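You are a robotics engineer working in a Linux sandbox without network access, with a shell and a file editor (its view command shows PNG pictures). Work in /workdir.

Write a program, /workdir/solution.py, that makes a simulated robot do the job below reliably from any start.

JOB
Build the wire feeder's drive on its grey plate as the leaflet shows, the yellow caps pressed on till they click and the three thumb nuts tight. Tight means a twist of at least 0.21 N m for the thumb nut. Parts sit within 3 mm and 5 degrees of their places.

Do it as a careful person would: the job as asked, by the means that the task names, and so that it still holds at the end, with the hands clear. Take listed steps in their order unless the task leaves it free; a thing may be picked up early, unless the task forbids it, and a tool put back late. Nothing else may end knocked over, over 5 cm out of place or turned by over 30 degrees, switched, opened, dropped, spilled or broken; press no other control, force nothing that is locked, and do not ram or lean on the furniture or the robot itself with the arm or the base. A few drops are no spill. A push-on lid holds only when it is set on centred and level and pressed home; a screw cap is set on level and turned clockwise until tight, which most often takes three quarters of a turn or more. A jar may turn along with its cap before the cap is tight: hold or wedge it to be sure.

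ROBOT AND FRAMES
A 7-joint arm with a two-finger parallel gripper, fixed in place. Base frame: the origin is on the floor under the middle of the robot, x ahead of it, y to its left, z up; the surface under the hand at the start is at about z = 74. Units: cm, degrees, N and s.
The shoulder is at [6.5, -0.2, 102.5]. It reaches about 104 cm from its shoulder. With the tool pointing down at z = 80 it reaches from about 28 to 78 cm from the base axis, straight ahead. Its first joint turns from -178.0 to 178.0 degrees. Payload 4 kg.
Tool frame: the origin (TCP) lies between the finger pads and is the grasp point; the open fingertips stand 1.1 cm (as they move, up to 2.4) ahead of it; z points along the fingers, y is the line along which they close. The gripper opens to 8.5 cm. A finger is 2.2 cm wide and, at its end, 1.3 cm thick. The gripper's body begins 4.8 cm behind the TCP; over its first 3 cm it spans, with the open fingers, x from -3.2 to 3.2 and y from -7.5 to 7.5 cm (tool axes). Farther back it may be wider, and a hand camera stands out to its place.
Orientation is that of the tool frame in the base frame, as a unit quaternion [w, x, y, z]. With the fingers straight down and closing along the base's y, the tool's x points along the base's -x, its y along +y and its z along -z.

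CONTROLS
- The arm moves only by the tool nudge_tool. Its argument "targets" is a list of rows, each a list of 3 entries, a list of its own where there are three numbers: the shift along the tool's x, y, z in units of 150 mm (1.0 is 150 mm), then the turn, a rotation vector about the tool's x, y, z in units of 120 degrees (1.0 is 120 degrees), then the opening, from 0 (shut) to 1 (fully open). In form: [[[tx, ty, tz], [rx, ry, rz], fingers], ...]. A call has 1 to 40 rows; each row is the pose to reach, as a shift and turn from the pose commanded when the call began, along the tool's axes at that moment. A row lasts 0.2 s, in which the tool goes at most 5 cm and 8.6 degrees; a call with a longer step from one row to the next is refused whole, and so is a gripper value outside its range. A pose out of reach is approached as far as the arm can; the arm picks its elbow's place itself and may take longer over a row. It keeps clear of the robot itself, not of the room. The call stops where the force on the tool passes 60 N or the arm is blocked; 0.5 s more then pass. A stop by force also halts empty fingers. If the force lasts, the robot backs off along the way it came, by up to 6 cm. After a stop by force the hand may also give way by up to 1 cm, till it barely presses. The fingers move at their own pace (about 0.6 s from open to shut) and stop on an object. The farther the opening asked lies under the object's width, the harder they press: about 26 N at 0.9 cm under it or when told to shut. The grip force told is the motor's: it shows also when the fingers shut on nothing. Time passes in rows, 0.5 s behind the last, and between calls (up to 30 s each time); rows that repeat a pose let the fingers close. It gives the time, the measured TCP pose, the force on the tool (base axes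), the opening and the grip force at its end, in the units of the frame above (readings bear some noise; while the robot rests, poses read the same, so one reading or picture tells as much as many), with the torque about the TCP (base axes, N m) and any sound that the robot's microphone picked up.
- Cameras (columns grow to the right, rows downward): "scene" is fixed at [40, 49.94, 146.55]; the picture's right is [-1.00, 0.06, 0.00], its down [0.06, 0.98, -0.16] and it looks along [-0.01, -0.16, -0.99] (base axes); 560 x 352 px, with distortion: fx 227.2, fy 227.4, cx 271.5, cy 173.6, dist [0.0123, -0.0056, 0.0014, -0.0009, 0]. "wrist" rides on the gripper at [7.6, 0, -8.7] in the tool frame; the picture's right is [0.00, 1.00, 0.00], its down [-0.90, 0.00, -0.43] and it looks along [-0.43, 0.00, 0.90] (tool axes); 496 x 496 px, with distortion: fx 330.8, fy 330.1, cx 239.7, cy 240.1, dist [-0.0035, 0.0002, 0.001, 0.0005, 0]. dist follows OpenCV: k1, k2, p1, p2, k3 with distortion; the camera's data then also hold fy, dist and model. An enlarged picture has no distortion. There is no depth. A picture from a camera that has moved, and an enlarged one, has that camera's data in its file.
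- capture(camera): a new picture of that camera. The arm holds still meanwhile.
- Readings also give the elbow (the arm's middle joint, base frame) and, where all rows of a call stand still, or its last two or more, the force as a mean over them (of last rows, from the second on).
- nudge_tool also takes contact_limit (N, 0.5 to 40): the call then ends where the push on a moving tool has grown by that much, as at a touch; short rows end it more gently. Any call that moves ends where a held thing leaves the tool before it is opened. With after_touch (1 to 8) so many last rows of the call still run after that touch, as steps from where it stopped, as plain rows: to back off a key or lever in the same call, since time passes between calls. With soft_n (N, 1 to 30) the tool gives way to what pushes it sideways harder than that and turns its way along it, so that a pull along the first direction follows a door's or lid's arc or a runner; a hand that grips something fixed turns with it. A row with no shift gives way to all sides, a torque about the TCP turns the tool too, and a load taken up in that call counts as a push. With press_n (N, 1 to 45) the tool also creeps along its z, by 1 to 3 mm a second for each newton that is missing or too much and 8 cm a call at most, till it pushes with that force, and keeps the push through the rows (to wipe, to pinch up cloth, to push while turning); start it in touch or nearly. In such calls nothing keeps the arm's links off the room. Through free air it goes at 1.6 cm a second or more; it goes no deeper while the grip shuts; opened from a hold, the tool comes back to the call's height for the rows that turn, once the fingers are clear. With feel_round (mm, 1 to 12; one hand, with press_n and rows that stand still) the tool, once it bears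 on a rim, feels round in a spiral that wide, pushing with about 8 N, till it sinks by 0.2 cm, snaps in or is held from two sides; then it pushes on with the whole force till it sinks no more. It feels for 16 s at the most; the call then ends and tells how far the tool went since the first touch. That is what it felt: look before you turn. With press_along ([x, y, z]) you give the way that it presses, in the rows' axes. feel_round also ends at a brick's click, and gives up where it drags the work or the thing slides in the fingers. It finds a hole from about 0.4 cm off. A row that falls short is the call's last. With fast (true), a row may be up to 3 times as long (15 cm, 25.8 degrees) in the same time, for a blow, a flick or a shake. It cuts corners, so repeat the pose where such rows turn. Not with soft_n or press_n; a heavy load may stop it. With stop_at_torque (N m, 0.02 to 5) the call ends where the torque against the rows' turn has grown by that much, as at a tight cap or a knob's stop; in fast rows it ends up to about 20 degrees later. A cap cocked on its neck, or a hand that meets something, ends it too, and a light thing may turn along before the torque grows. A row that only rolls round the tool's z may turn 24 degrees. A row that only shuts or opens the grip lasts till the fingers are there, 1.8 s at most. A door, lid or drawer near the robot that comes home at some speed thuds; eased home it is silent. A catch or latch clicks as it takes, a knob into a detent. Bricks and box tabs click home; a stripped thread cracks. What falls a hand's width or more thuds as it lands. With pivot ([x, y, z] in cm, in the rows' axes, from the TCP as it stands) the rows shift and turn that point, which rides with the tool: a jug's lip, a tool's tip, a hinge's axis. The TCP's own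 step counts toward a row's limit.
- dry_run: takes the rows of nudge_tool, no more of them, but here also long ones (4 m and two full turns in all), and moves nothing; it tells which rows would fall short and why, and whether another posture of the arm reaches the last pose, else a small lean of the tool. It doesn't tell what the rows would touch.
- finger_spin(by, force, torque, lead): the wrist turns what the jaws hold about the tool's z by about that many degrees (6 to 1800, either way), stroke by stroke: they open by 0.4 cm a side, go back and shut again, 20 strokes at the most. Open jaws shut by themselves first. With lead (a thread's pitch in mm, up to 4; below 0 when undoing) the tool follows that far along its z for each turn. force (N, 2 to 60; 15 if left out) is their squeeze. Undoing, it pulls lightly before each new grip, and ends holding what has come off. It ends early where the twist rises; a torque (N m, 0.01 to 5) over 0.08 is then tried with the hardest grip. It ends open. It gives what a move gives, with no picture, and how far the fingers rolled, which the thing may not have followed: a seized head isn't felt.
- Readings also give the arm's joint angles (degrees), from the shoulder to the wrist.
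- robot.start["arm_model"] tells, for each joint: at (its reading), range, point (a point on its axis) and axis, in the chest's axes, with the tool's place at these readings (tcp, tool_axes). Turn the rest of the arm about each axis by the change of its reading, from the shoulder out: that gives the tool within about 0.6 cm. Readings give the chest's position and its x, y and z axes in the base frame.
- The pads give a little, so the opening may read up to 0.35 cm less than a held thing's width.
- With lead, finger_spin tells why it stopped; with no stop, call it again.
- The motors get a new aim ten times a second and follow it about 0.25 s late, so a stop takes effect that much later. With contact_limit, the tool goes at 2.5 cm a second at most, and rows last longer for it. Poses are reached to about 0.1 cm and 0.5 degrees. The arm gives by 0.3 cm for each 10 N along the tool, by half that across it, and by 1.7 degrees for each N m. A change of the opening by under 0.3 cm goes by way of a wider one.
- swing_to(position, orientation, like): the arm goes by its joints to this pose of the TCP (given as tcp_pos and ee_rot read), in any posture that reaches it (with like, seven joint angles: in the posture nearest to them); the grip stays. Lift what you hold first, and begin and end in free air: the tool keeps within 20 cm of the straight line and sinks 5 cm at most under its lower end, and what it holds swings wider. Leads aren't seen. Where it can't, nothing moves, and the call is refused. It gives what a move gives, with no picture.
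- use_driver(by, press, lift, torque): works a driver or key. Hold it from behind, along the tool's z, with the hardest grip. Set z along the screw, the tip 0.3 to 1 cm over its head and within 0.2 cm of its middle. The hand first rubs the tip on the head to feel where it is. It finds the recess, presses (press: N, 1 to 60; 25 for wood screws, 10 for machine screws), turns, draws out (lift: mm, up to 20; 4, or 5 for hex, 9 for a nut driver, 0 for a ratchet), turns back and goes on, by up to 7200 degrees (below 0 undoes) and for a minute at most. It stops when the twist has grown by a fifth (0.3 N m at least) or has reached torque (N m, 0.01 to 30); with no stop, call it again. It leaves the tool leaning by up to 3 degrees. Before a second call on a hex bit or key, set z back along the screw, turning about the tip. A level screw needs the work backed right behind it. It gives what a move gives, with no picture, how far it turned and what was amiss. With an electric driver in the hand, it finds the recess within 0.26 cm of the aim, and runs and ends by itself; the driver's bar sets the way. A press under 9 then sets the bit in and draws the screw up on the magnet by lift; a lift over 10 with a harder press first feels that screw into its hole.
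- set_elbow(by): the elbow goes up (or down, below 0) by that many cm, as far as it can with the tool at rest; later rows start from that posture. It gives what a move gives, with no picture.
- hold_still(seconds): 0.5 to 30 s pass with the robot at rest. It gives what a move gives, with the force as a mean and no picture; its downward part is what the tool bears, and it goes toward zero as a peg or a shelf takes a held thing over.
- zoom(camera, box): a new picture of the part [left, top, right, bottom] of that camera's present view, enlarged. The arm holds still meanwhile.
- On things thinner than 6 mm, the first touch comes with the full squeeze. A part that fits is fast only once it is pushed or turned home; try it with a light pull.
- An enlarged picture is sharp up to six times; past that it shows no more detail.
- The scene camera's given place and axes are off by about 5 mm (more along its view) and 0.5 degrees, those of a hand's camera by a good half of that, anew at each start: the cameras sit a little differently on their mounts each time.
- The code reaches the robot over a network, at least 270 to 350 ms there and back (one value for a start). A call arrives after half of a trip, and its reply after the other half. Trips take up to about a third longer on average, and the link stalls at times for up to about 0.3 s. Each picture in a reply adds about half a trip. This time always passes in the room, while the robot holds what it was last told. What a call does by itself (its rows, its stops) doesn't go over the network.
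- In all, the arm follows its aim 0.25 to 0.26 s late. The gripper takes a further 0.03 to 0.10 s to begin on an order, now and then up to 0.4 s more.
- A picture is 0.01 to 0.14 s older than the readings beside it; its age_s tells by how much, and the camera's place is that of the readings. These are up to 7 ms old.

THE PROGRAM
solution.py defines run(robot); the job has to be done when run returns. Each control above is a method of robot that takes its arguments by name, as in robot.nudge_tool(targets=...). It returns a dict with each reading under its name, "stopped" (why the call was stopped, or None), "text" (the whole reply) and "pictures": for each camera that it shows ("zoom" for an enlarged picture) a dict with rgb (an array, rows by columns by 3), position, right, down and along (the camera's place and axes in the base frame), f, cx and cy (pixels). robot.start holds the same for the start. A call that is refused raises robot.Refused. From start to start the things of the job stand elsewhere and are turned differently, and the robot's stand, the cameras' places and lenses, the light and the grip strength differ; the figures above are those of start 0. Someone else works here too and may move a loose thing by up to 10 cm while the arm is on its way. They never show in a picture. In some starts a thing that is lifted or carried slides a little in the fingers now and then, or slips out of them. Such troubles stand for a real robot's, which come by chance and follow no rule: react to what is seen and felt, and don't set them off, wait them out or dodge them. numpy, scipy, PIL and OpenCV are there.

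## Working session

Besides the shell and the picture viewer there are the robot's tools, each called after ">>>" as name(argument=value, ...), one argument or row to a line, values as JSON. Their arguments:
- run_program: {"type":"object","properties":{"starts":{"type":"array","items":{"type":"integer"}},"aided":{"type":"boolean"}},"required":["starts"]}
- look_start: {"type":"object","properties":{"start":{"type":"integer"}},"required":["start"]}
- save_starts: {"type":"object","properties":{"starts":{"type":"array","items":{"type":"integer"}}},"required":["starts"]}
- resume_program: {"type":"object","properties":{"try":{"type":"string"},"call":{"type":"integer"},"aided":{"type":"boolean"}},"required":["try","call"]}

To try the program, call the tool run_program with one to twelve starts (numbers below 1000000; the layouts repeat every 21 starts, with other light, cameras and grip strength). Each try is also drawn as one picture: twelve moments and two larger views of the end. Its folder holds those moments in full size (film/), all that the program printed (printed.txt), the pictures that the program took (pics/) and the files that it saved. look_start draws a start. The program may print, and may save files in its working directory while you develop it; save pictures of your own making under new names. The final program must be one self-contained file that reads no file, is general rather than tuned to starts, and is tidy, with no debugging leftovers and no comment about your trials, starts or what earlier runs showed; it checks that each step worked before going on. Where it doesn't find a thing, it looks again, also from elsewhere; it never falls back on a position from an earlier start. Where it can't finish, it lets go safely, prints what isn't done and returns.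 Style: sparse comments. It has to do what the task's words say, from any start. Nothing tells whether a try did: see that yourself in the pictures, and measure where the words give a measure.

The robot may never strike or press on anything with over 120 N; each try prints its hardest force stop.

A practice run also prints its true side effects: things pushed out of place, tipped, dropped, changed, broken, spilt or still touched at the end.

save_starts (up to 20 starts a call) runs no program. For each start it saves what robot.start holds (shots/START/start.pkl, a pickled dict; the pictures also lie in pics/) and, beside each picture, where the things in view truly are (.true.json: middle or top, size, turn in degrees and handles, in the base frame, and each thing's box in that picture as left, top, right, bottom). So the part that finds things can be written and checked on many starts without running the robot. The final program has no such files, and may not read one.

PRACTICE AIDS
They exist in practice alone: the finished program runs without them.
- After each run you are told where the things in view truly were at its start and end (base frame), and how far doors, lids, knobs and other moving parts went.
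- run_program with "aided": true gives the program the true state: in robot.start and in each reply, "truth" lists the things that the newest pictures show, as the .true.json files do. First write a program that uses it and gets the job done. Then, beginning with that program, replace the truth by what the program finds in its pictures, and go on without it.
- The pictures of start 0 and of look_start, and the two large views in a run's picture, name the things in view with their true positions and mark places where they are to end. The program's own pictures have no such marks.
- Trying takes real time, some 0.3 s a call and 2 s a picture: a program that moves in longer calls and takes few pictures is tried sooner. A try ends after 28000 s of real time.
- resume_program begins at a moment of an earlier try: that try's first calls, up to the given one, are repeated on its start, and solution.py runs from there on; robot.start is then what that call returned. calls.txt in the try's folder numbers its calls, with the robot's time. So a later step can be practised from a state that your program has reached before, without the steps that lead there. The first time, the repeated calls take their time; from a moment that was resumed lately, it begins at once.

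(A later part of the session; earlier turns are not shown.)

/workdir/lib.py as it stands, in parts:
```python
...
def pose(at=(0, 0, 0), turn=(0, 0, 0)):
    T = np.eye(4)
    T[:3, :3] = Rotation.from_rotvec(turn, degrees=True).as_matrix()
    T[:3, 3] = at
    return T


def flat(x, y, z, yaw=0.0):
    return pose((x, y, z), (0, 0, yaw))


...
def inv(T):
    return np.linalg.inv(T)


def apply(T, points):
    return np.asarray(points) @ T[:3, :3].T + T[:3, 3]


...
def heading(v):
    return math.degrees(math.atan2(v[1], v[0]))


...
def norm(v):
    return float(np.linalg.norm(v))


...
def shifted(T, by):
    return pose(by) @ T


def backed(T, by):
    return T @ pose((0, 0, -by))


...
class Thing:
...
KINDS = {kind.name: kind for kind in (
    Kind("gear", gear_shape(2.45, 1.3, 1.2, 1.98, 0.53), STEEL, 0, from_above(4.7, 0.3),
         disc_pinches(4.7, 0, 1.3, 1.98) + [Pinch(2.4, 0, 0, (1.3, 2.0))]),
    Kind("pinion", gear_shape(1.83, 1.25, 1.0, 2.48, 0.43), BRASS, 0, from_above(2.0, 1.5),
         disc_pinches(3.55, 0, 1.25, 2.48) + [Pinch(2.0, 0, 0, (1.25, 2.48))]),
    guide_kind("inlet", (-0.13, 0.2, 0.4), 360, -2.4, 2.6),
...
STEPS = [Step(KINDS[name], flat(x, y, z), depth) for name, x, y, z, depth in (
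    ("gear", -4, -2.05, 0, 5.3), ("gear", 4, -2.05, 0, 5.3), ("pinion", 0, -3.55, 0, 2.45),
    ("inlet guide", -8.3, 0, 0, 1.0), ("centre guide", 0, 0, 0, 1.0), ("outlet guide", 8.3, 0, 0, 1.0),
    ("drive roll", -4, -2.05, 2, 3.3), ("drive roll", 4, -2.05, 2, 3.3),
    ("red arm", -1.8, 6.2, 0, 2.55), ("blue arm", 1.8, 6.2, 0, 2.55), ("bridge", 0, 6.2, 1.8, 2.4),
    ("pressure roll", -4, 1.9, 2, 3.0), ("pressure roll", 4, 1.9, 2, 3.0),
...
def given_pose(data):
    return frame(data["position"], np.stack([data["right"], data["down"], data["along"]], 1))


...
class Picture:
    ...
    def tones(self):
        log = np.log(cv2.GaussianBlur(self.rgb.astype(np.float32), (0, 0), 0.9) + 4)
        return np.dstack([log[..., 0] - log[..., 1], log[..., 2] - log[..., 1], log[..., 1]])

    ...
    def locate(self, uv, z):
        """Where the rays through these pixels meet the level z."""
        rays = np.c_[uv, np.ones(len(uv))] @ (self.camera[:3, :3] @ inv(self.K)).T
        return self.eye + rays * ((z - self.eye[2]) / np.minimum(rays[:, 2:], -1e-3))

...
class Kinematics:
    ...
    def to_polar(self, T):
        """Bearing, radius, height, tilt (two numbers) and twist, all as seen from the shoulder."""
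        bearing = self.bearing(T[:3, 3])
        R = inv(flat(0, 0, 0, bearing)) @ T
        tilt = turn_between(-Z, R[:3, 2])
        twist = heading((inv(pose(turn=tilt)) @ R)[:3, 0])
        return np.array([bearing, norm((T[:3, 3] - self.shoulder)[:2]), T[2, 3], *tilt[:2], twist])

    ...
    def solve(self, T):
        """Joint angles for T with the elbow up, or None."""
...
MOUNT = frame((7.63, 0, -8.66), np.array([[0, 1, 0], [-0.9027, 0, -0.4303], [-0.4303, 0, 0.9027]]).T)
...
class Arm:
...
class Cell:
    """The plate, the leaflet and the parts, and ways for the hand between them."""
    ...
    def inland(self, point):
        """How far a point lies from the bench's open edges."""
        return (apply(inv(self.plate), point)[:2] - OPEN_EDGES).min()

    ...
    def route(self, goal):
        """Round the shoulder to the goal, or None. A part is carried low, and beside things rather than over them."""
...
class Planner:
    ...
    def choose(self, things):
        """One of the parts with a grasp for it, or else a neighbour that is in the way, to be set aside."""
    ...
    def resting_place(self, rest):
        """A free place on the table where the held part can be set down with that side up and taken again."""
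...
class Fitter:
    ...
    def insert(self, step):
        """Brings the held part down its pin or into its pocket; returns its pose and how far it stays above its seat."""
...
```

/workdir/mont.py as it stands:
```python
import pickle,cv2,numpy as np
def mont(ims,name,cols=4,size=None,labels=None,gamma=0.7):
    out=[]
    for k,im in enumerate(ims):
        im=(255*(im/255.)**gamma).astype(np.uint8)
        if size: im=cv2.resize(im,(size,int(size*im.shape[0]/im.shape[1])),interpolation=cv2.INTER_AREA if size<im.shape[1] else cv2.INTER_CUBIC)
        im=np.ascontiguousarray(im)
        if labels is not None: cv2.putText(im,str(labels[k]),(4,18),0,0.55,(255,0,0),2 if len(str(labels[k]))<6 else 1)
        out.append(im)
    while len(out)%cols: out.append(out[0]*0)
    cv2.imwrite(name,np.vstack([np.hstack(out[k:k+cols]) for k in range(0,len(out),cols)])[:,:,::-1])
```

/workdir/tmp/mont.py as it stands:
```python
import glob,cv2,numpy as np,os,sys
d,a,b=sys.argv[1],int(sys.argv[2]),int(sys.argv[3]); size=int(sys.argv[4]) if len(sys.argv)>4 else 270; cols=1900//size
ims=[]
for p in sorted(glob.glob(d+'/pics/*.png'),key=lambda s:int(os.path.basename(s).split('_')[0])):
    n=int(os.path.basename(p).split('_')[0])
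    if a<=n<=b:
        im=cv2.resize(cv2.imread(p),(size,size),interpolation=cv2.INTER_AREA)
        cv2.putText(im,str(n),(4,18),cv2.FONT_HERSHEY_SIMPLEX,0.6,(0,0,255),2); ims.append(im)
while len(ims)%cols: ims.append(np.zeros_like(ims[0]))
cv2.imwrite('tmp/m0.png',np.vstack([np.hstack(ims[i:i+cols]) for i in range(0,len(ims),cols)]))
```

View /workdir/tmp/m0.png

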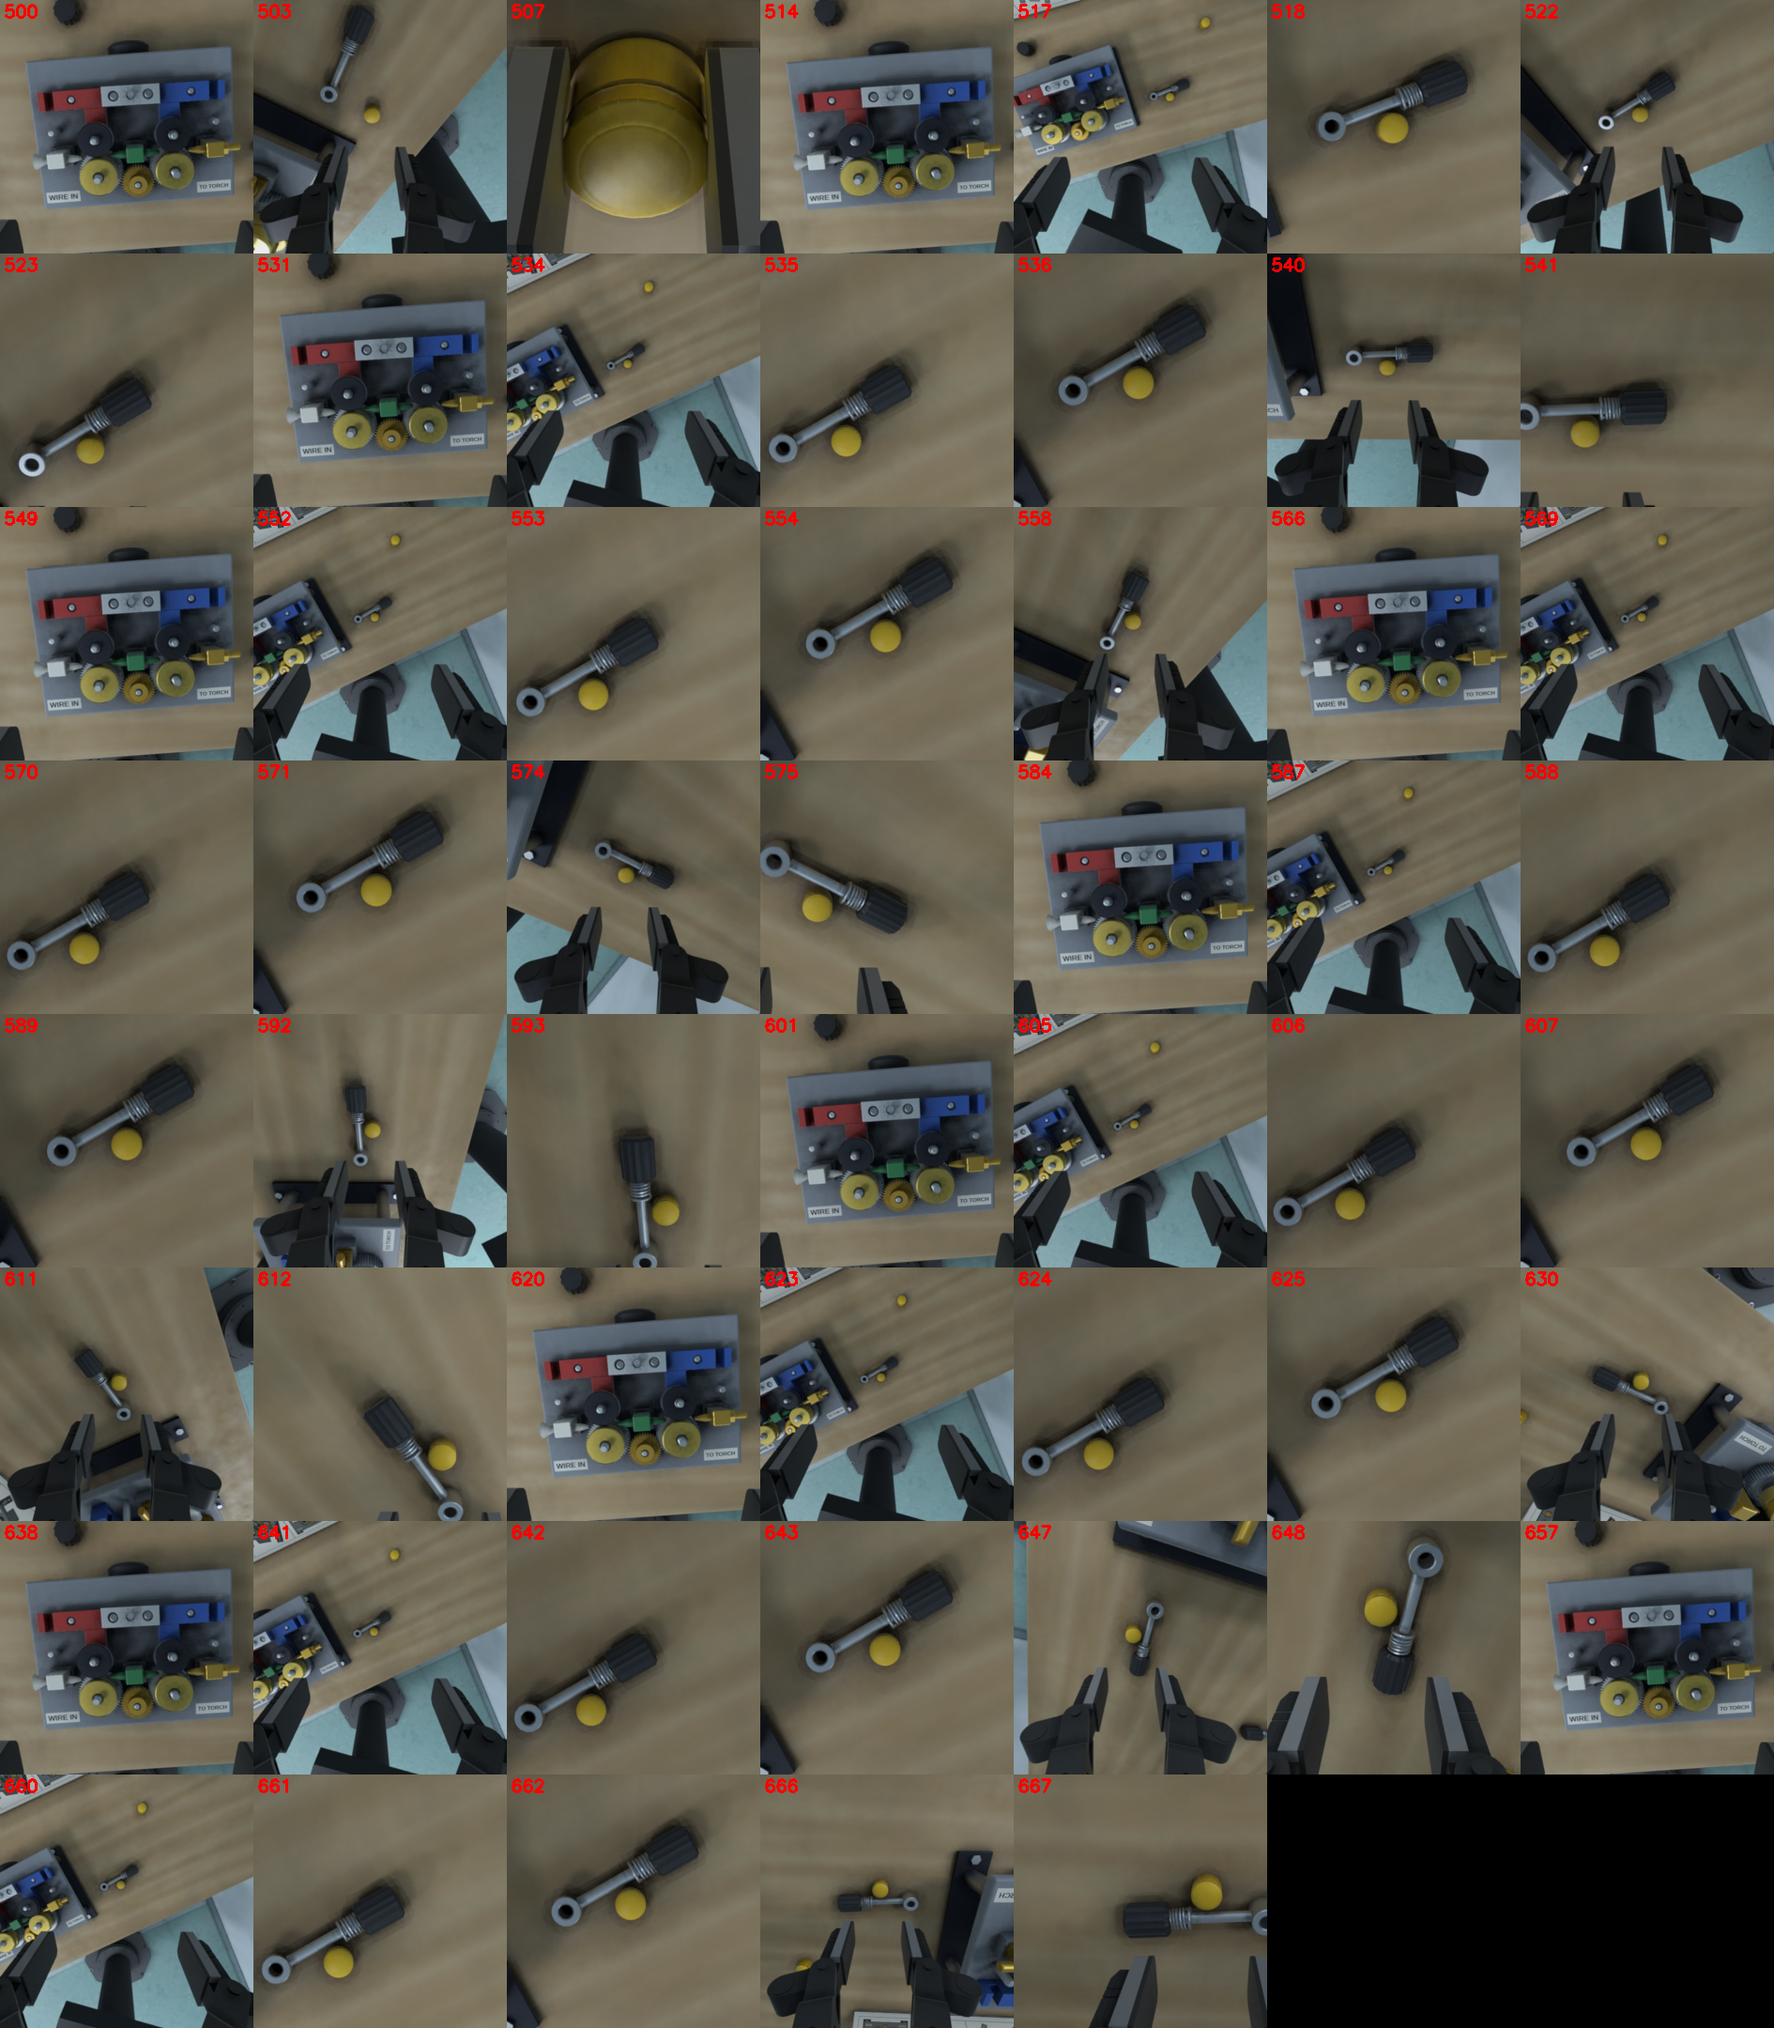

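```bash
cd /workdir; cp tmp/m0.png tmp/m1.png; grep -n "" runs/037_start405318/calls.txt | sed -n 545,620p | cut -d: -f2 | tr '\n' ';'; python3 tmp/mont.py runs/037_start405318 560 660 310; cat runs/037_start363305/pics/536_zoom.json; echo; ls runs/037_start405318/film
```

```text
545 1193.3 s nudge_tool;546 1193.6 s zoom;547 1194.4 s dry_run;548 1200.4 s nudge_tool;549 1200.7 s zoom;550 1201.4 s dry_run;551 1208.5 s nudge_tool;552 1208.8 s zoom;553 1209.4 s dry_run;554 1212.2 s nudge_tool;555 1212.5 s zoom;556 1214.2 s dry_run;557 1220.2 s nudge_tool;558 1220.5 s zoom;559 1222.4 s nudge_tool;560 1227.6 s nudge_tool;561 1229.0 s nudge_tool;562 1229.3 s zoom;563 1231.3 s nudge_tool;564 1242.8 s dry_run;565 1249.0 s nudge_tool;566 1250.5 s nudge_tool;567 1250.8 s zoom;568 1252.8 s nudge_tool;569 1253.1 s zoom;570 1257.0 s nudge_tool;571 1258.4 s nudge_tool;572 1260.5 s nudge_tool;573 1260.8 s zoom;574 1261.2 s dry_run;575 1263.7 s nudge_tool;576 1264.0 s zoom;577 1265.1 s dry_run;578 1266.9 s nudge_tool;579 1267.2 s zoom;580 1267.8 s dry_run;581 1270.6 s nudge_tool;582 1270.9 s zoom;583 1271.5 s dry_run;584 1273.8 s nudge_tool;585 1274.1 s zoom;586 1274.8 s dry_run;587 1277.9 s nudge_tool;588 1278.2 s zoom;589 1278.8 s dry_run;590 1281.8 s nudge_tool;591 1282.1 s zoom;592 1282.8 s dry_run;593 1286.6 s nudge_tool;594 1286.9 s zoom;595 1287.5 s dry_run;596 1290.2 s nudge_tool;597 1290.5 s zoom;598 1291.1 s dry_run;599 1295.9 s nudge_tool;600 1296.2 s zoom;601 1296.9 s dry_run;602 1302.0 s nudge_tool;603 1302.3 s zoom;604 1302.9 s dry_run;605 1308.3 s nudge_tool;606 1308.6 s zoom;607 1309.4 s dry_run;608 1312.3 s nudge_tool;609 1312.6 s zoom;610 1313.2 s dry_run;611 1319.2 s nudge_tool;612 1319.5 s zoom;613 1320.3 s dry_run;614 1327.3 s nudge_tool;615 1327.7 s zoom;616 1328.3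 s dry_run;617 1330.9 s nudge_tool;618 1331.2 s zoom;619 1331.9 s dry_run;620 1335.1 s nudge_tool;{"position": [62.31, 18.2, 116.0], "right": [0.3111, -0.9504, -0.002], "down": [-0.9342, -0.3062, 0.1834], "along": [-0.1749, -0.0552, -0.983], "f": 1280.4, "cx": 257.8, "cy": 350.7, "age_s": 0.041}
00_0s.png
01_44s.png
02_93s.png
03_142s.png
04_230s.png
05_330s.png
06_518s.png
07_732s.png
08_909s.png
09_1063s.png
10_1319s.png
11_1496s.png
```

View /workdir/tmp/m0.png

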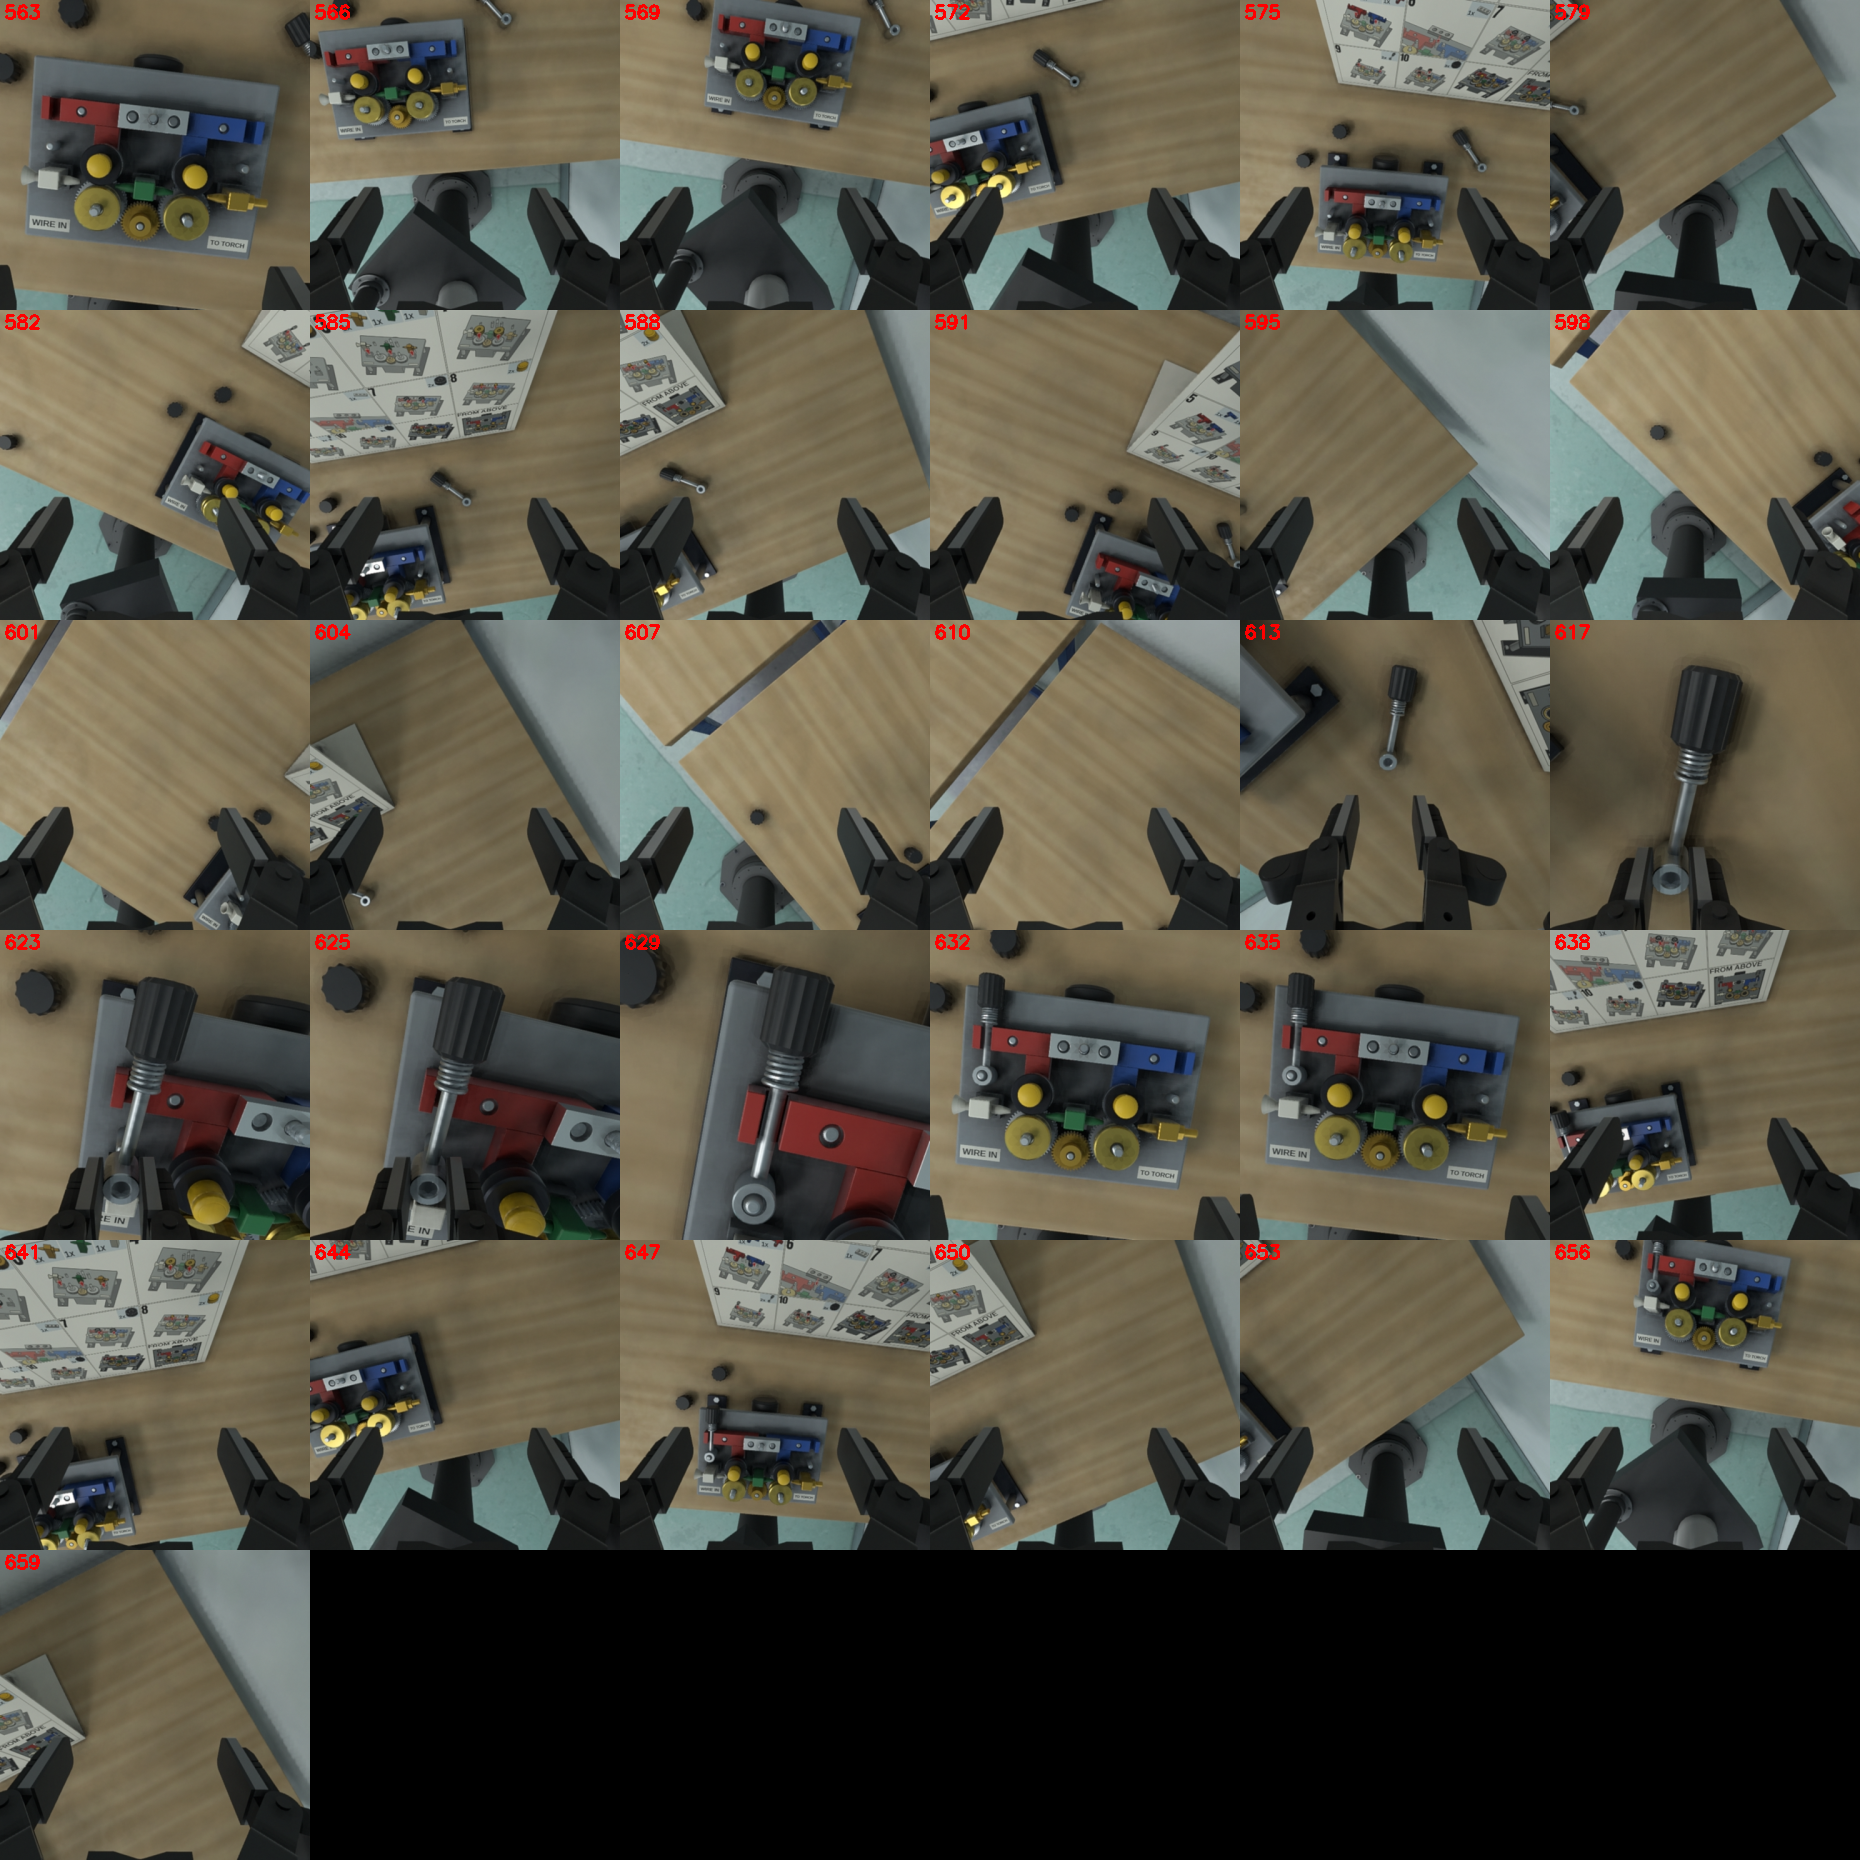

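```bash
cd /workdir; sed -n 485,520p runs/037_start405318/calls.txt | tr '\n' ';'; python3 tmp/mont.py runs/037_start405318 540 563 470; for f in runs/037_start405318/pics/55*.json; do echo $f; cat $f; echo; done
```

```text
485 1080.9 s nudge_tool;486 1081.2 s zoom;487 1083.0 s nudge_tool;488 1083.3 s zoom;489 1085.8 s nudge_tool;490 1087.2 s nudge_tool;491 1089.2 s nudge_tool;492 1089.5 s zoom;493 1090.0 s dry_run;494 1092.2 s nudge_tool;495 1092.5 s zoom;496 1104.2 s dry_run;497 1107.3 s nudge_tool;498 1107.7 s zoom;499 1109.3 s nudge_tool;500 1114.6 s nudge_tool;501 1116.0 s nudge_tool;502 1117.4 s nudge_tool;503 1121.4 s dry_run;504 1124.7 s dry_run;505 1127.0 s nudge_tool;506 1128.2 s nudge_tool;507 1128.5 s dry_run;508 1131.1 s nudge_tool;509 1131.4 s zoom;510 1132.0 s dry_run;511 1134.5 s nudge_tool;512 1134.8 s zoom;513 1135.4 s dry_run;514 1138.0 s nudge_tool;515 1138.3 s zoom;516 1139.0 s dry_run;517 1142.2 s nudge_tool;518 1142.5 s zoom;519 1143.2 s dry_run;520 1146.2 s nudge_tool;runs/037_start405318/pics/551_zoom.json
{"position": [39.15, 28.95, 95.67], "right": [0.539, -0.8422, 0.0031], "down": [-0.759, -0.4842, 0.4352], "along": [-0.365, -0.237, -0.9003], "f": 328.8, "cx": 239.9, "cy": 240.7, "age_s": 0.023}
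```

View /workdir/tmp/m0.png

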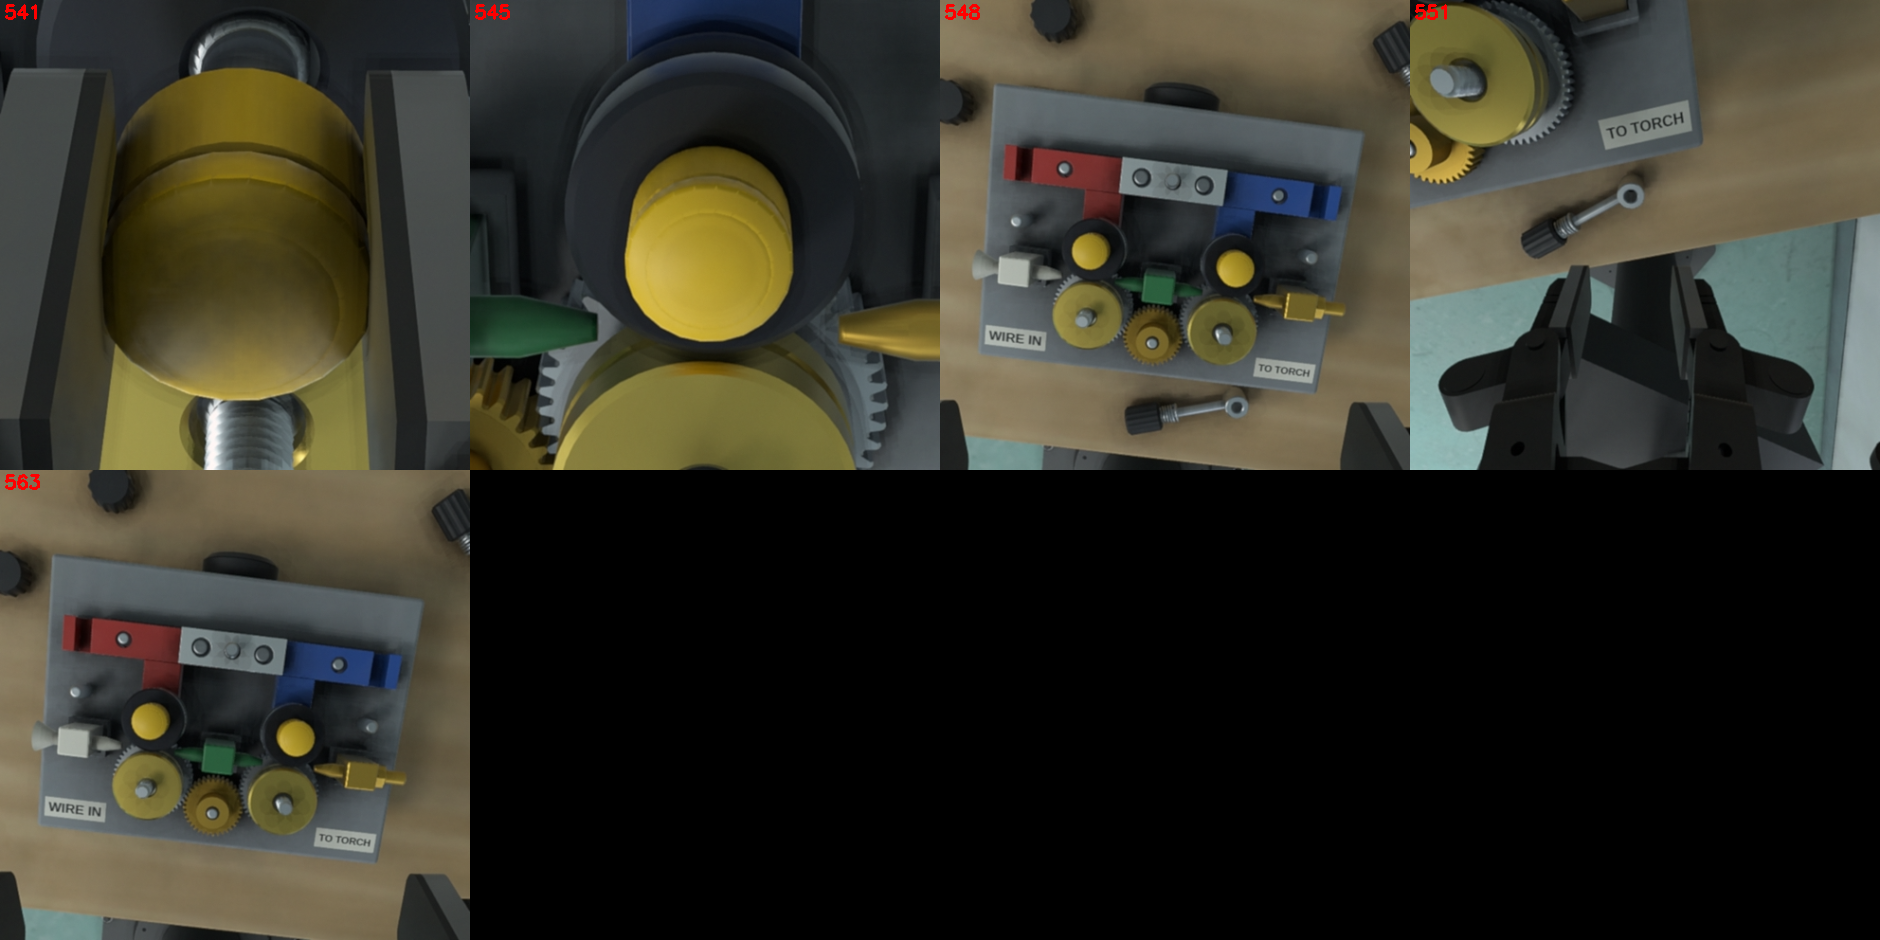

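```bash
cd /workdir; cp solution.py tmp/v6_solution.py; cat > solution.py <<'E'
def run(robot):
    s = robot.start
    print(s["text"][:1500])
    for t in s.get("truth", []):
        if "lever" in t["name"]: print(t)
    r = robot.capture(camera="wrist")
    r = robot.capture(camera="scene")
    for t in r.get("truth", []):
        if "lever" in t["name"]: print(t)
E
ls shots | tr '\n' ' '; cat src/f_cell.py | sed -n 45,100p; cat tmp/stress.py
```

```text
0 1 10 11 12 13 14 15 16 17 18 19 2 3 4 5 6 7 8 9         least, middle = 3.0, apply(T, shape.middle)
        for other, place in obstacles:
            if norm(apply(place, other.middle) - middle) < shape.radius + other.radius + least:
                least = min(least, other.distance(apply(inv(place) @ T, shape.skin)))
        return least

    def clearance(self, tool, opening, obstacles, load=None):
        """The room left around the hand and what it carries; the wrist is held to a wider margin."""
        gaps = [self.gap(hand_shape(round(opening, 1)), tool, obstacles), self.gap(WRIST, tool, obstacles) - 0.5]
        return min(gaps + ([self.gap(load.kind.shape, tool @ load.T, obstacles)] if load else []))

    def way(self, start, end, bow):
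        """Polar poses from start to end, bowed outward by so much and as low as clears everything; or None."""
        arm, change = self.arm, np.abs(end - start)
        count = math.ceil(max(change[0] / 3, change[1] / 3.5 + abs(bow), (change[3:].sum() + change[0]) / 7.5, 1))
        stops = np.linspace(start, end, count + 1)
        stops[:, 1] += bow * np.sin(np.linspace(0, np.pi, count + 1))
        if arm.held:
            stops[1:-1, 2] = min(start[2], end[2])
        obstacles = self.obstacles() + [(TABLE, pose(self.table * Z))]
        for stop in stops:
            while True:
                T = self.kin.pulled_in(self.kin.from_polar(stop))
                if self.kin.in_reach(T) and self.clearance(T, arm.opening, obstacles, arm.held) > 1.8:
                    break
                stop[2] += 1.5
                if stop[2] > self.table + 50:
                    return None
        if not all(self.off_walls(self.kin.pulled_in(self.kin.from_polar(stop))) for stop in stops[2:-2]):
            return None
        apart = np.abs(np.subtract.outer(np.arange(count + 1), np.arange(count + 1)))
        stops[:, 2] = (stops[:, 2] - 5 * np.maximum(0, apart - 1)).max(1)
        return stops

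    def exposure(self, stops):
        """What a slip along this way would cost: the height of the fall, and more near the table's edge."""
        return sum(stop[2] - self.table + 3 * max(0, 10 - self.inland(self.kin.from_polar(stop)[:3, 3])) for stop in stops)

    def route(self, goal):
        """Round the shoulder to the goal, or None. A part is carried low, and beside things rather than over them."""
        start, end = (self.kin.to_polar(T) for T in (self.arm.aim, goal))
        roll = self.arm.joints[4] + self.arm.joints[6]
        start[5] = roll + wrap(start[5] - roll)
        ways = (stops for stops in (self.way(start, end, bow) for bow in (0, 6, -6, -14)) if stops is not None)
        if self.arm.held:
            ways = sorted(ways, key=self.exposure)
        for stops in ways:
            for lift in (0, 8, 18):
                path = [self.kin.pulled_in(shifted(self.kin.from_polar(stop), lift * Z)) for stop in stops] + [goal]
                if self.arm.can_follow(path):
                    return path[:1] * 2 + path[1:-1] + path[-2:]
        return None

    def right_wrist(self):
        """Turns the wrist back, high over the plate, if it has come out of a lean the wrong way round."""
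        arm, middle = self.arm, self.plate[:3, 3]
RATE = 0.25
_travel = Cell.travel
STATE = dict(rng=None, done=set())
def travel(self, goal):
    arm = self.arm
    if STATE['rng'] is None: STATE['rng'] = np.random.default_rng(int(arm.lens['rgb'].sum()))
    rng, k = STATE['rng'], len(self.fitted)
    if arm.held and k not in STATE['done'] and norm((goal[:3, 3] - self.plate[:3, 3])[:2]) < 12:
        STATE['done'].add(k)
        if rng.random() < RATE:
            path = self.route(goal)
            n = int(rng.uniform(2 if rng.random() < 0.5 else max(2, len(path) - 6), len(path) - 1))
            arm.move(*path[:n], pace=2.5)
            held, arm.held = arm.held, None
            note('TESTDROP', held.kind.name, (inv(self.plate) @ arm.aim @ held.T)[:3, 3])
            arm.move(*path[n:n + 2], pace=2.5, opening=min(8.5, arm.width + 1.5), rest=3)
            raise Dropped('test drop')
    _travel(self, goal)
Cell.travel = travel
```

>>> resume_program(
  try="037_start405318",
  call=505,
  aided=true,
)

```text
start 405318: the program ran to its end; ended at 1112 s after 2 calls; force stops 0; side effects: fd lever0 on the floor; picture: runs/038_start405318/film.png
truly, at the start (base frame, cm): brass pinion middle [20.8, 48.0, 75.3], turned -42.0 degrees; drive gear middle [11.3, 64.5, 75.0], turned 111.0 degrees; grooved drive roll middle [24.1, 35.4, 75.0], turned -23.0 degrees; drive gear middle [22.6, 69.8, 75.0], turned 103.0 degrees; grooved drive roll middle [4.7, 55.5, 75.0], turned 173.0 degrees; inlet guide middle [26.5, 75.5, 76.0], turned 161.0 degrees; centre guide middle [19.2, 57.7, 76.0], turned 77.0 degrees; outlet guide middle [39.6, 66.0, 76.0], turned 23.0 degrees; pressure arm middle [51.8, 21.4, 76.5], turned -27.0 degrees; pressure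 roll middle [40.0, 18.1, 75.0], turned -165.0 degrees; tension lever middle [29.8, 27.1, 75.1], turned 63.0 degrees; pressure arm middle [61.9, 7.7, 76.5], turned 13.0 degrees; pressure roll middle [75.5, 18.2, 75.0], turned -73.0 degrees; tension lever middle [57.6, 36.0, 75.1], turned -4.0 degrees; pivot bridge middle [67.3, 25.5, 74.5], turned -121.0 degrees; retaining cap middle [70.7, 3.5, 74.8], turned 129.0 degrees
truly, at the end (base frame, cm): brass pinion middle [25.5, 32.4, 75.5], turned -46.0 degrees; drive gear middle [36.5, 33.0, 82.0], turned 131.0 degrees; grooved drive roll middle [23.9, 35.7, 75.0], turned -21.0 degrees; drive gear middle [30.9, 38.7, 82.0], turned 143.0 degrees; grooved drive roll middle [4.7, 55.5, 75.0], turned 173.0 degrees; inlet guide middle [26.5, 75.5, 76.0], turned 161.0 degrees; centre guide middle [19.2, 57.7, 76.0], turned 77.0 degrees; outlet guide middle [39.6, 66.0, 76.0], turned 23.0 degrees; pressure arm middle [51.8, 21.4, 76.5], turned -27.0 degrees; pressure roll middle [40.0, 18.1, 75.0], turned -165.0 degrees; pressure arm middle [61.9, 7.7, 76.5], turned 13.0 degrees; pressure roll middle [75.5, 18.2, 75.0], turned -73.0 degrees; tension lever middle [57.6, 36.0, 75.1], turned -4.0 degrees; pivot bridge middle [67.3, 25.5, 74.5], turned -121.0 degrees; retaining cap middle [70.7, 3.5, 74.8], turned 129.0 degrees; retaining cap middle [69.5, 14.1, 74.8], turned 76.0 degrees
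time: 1110.6
tcp_pos: [38.28, 18.72, 94.29]
ee_rot: [0.222, 0.55, 0.804, -0.045]
ft_force: [0.7, -0.4, 0.0]
moment: [0.04, 0.02, 0.0]
width: 0.38
finger_force: 0.1
joint angles: [63.3, 17.6, 15.2, 113.7, 26.9, 54.6, 45.8]
elbow: [12.66, 11.1, 142.4]
joints allow a turn about the tool's z of: [320.0, -140.0]
chest position: [-0.0, 0.0, 102.49]
chest axes: [[1.0, 0.0, 0.0], [0.0, 1.0, 0.0], [0.0, 0.0, 1.0]]
{'name': 'tension lever', 'centre': [21.8, 41.9, 1.1], 'size': [2.2, 9.7, 2.2], 'yaw': -77.0, 'tilt': 0, 'foot_top_z': [0.0, 2.2]}
{'name': 'tension lever', 'centre': [57.6, 36.0, 75.1], 'size': [2.2, 9.7, 2.2], 'yaw': -4.0, 'tilt': 0, 'foot_top_z': [74.0, 76.2]}
{'name': 'tension lever', 'centre': [57.6, 36.0, 75.1], 'size': [2.2, 9.7, 2.2], 'yaw': -4.0, 'tilt': 0, 'foot_top_z': [74.0, 76.2]}
```

```bash
cd /workdir; cp tmp/v6_solution.py solution.py; cat > tmp/w1.py <<'E'
import sys,pickle,json
sys.path.insert(0,'/workdir')
from lib import *
np.set_printoptions(precision=1,suppress=True,linewidth=160)
# cap / lever distance in 363305
j=json.load(open('runs/037_start363305/pics/536_zoom.json')); j['rgb']=cv2.imread('runs/037_start363305/pics/536_zoom.png')[...,::-1].copy()
p=Picture(j,given_pose(j),pose((0,0,300)),8.5)
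m=(p.tones[...,1]<-0.95); v,u=np.nonzero(m); cap=p.locate([(u.mean(),v.mean())],75.0)[0]
print('cap',cap,'distance to lever middle',norm(cap-(59.7,17.9,75.1)))
start=pickle.load(open('shots/18/start.pkl','rb'))
class R:
    class Refused(Exception): pass
    def __init__(s): s.start=start
    def dry_run(s,**k): return {'text':''}
arm=Arm(R()); cell=Cell(arm); plan=Planner(cell)
cell.plate=flat(35.2,37.25,81,-45)
cell.fitted=[Thing(s.kind,cell.plate@s.place) for s in STEPS[:15]]
def mk(name,x,y,yaw):
    k=KINDS[name]; T=flat(0,0,74,yaw); return Thing(k,shifted(T,np.r_[np.array((x,y))-apply(T,k.shape.middle)[:2],0]))
lv=mk('lever',29.8,27.1,63); cell.loose=[lv,mk('lever',57.6,36,-4)]
print(apply(inv(cell.plate),lv.middle), apply(inv(cell.plate),lv.T[:3,3]))
thing,g=plan.choose([lv]); tool=thing.T@g.hold
print('grasp',g.width,g.rest,g.hold[:3,3],'camera at approach',(backed(tool,9)@MOUNT)[:3,3], cell.kin.to_polar(tool))
cell.loose.remove(lv); arm.held=Thing(lv.kind,inv(g.hold)); arm.aim=arm.tool=shifted(tool,2.5*Z); arm.joints=cell.kin.solve(arm.aim); arm.width=g.width; arm.opening=g.width-1.3
place=plan.resting_place(g.rest); goal=shifted(place@g.hold,4*Z)
for T in cell.route(goal):
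    t=Thing(lv.kind,T@arm.held.T); print(apply(inv(cell.plate),t.middle),round(t.bottom-74,1),round(cell.inland(t.middle),1),round(heading((inv(cell.plate)@t.T)[:3,1])))
E
python3 tmp/w1.py
```

```text
cap [58.  17.3 75. ] distance to lever middle 1.8063920178131434
[  3.4 -11.   -5.9] [ 7.1 -9.8 -7. ]
grasp 1.8 [0. 0. 1.] [-0.5  0.3  4. ] camera at approach [39.2 29.1 95.7] [ 43.   36.7  78.    0.    0.  -10. ]
[  3.4 -11.    4.1] 10.0 5.5 -162
[  3.4 -11.    4.1] 10.0 5.5 -162
[ 5.5 -8.5  4.1] 10.0 8.0 -163
[ 7.8 -6.2  7.1] 13.0 10.3 -164
[10.4 -4.   7.1] 13.0 12.5 -165
[13.2 -1.9  7.1] 13.0 14.6 -166
[16.3 -0.1  7.1] 13.0 16.4 -167
[19.5  1.6  7.1] 13.0 18.1 -168
[23.   3.   2.1] 8.0 19.5 -169
[23.   3.   2.1] 8.0 19.5 -169
[23.   3.  -1.9] 4.0 19.5 -169
```

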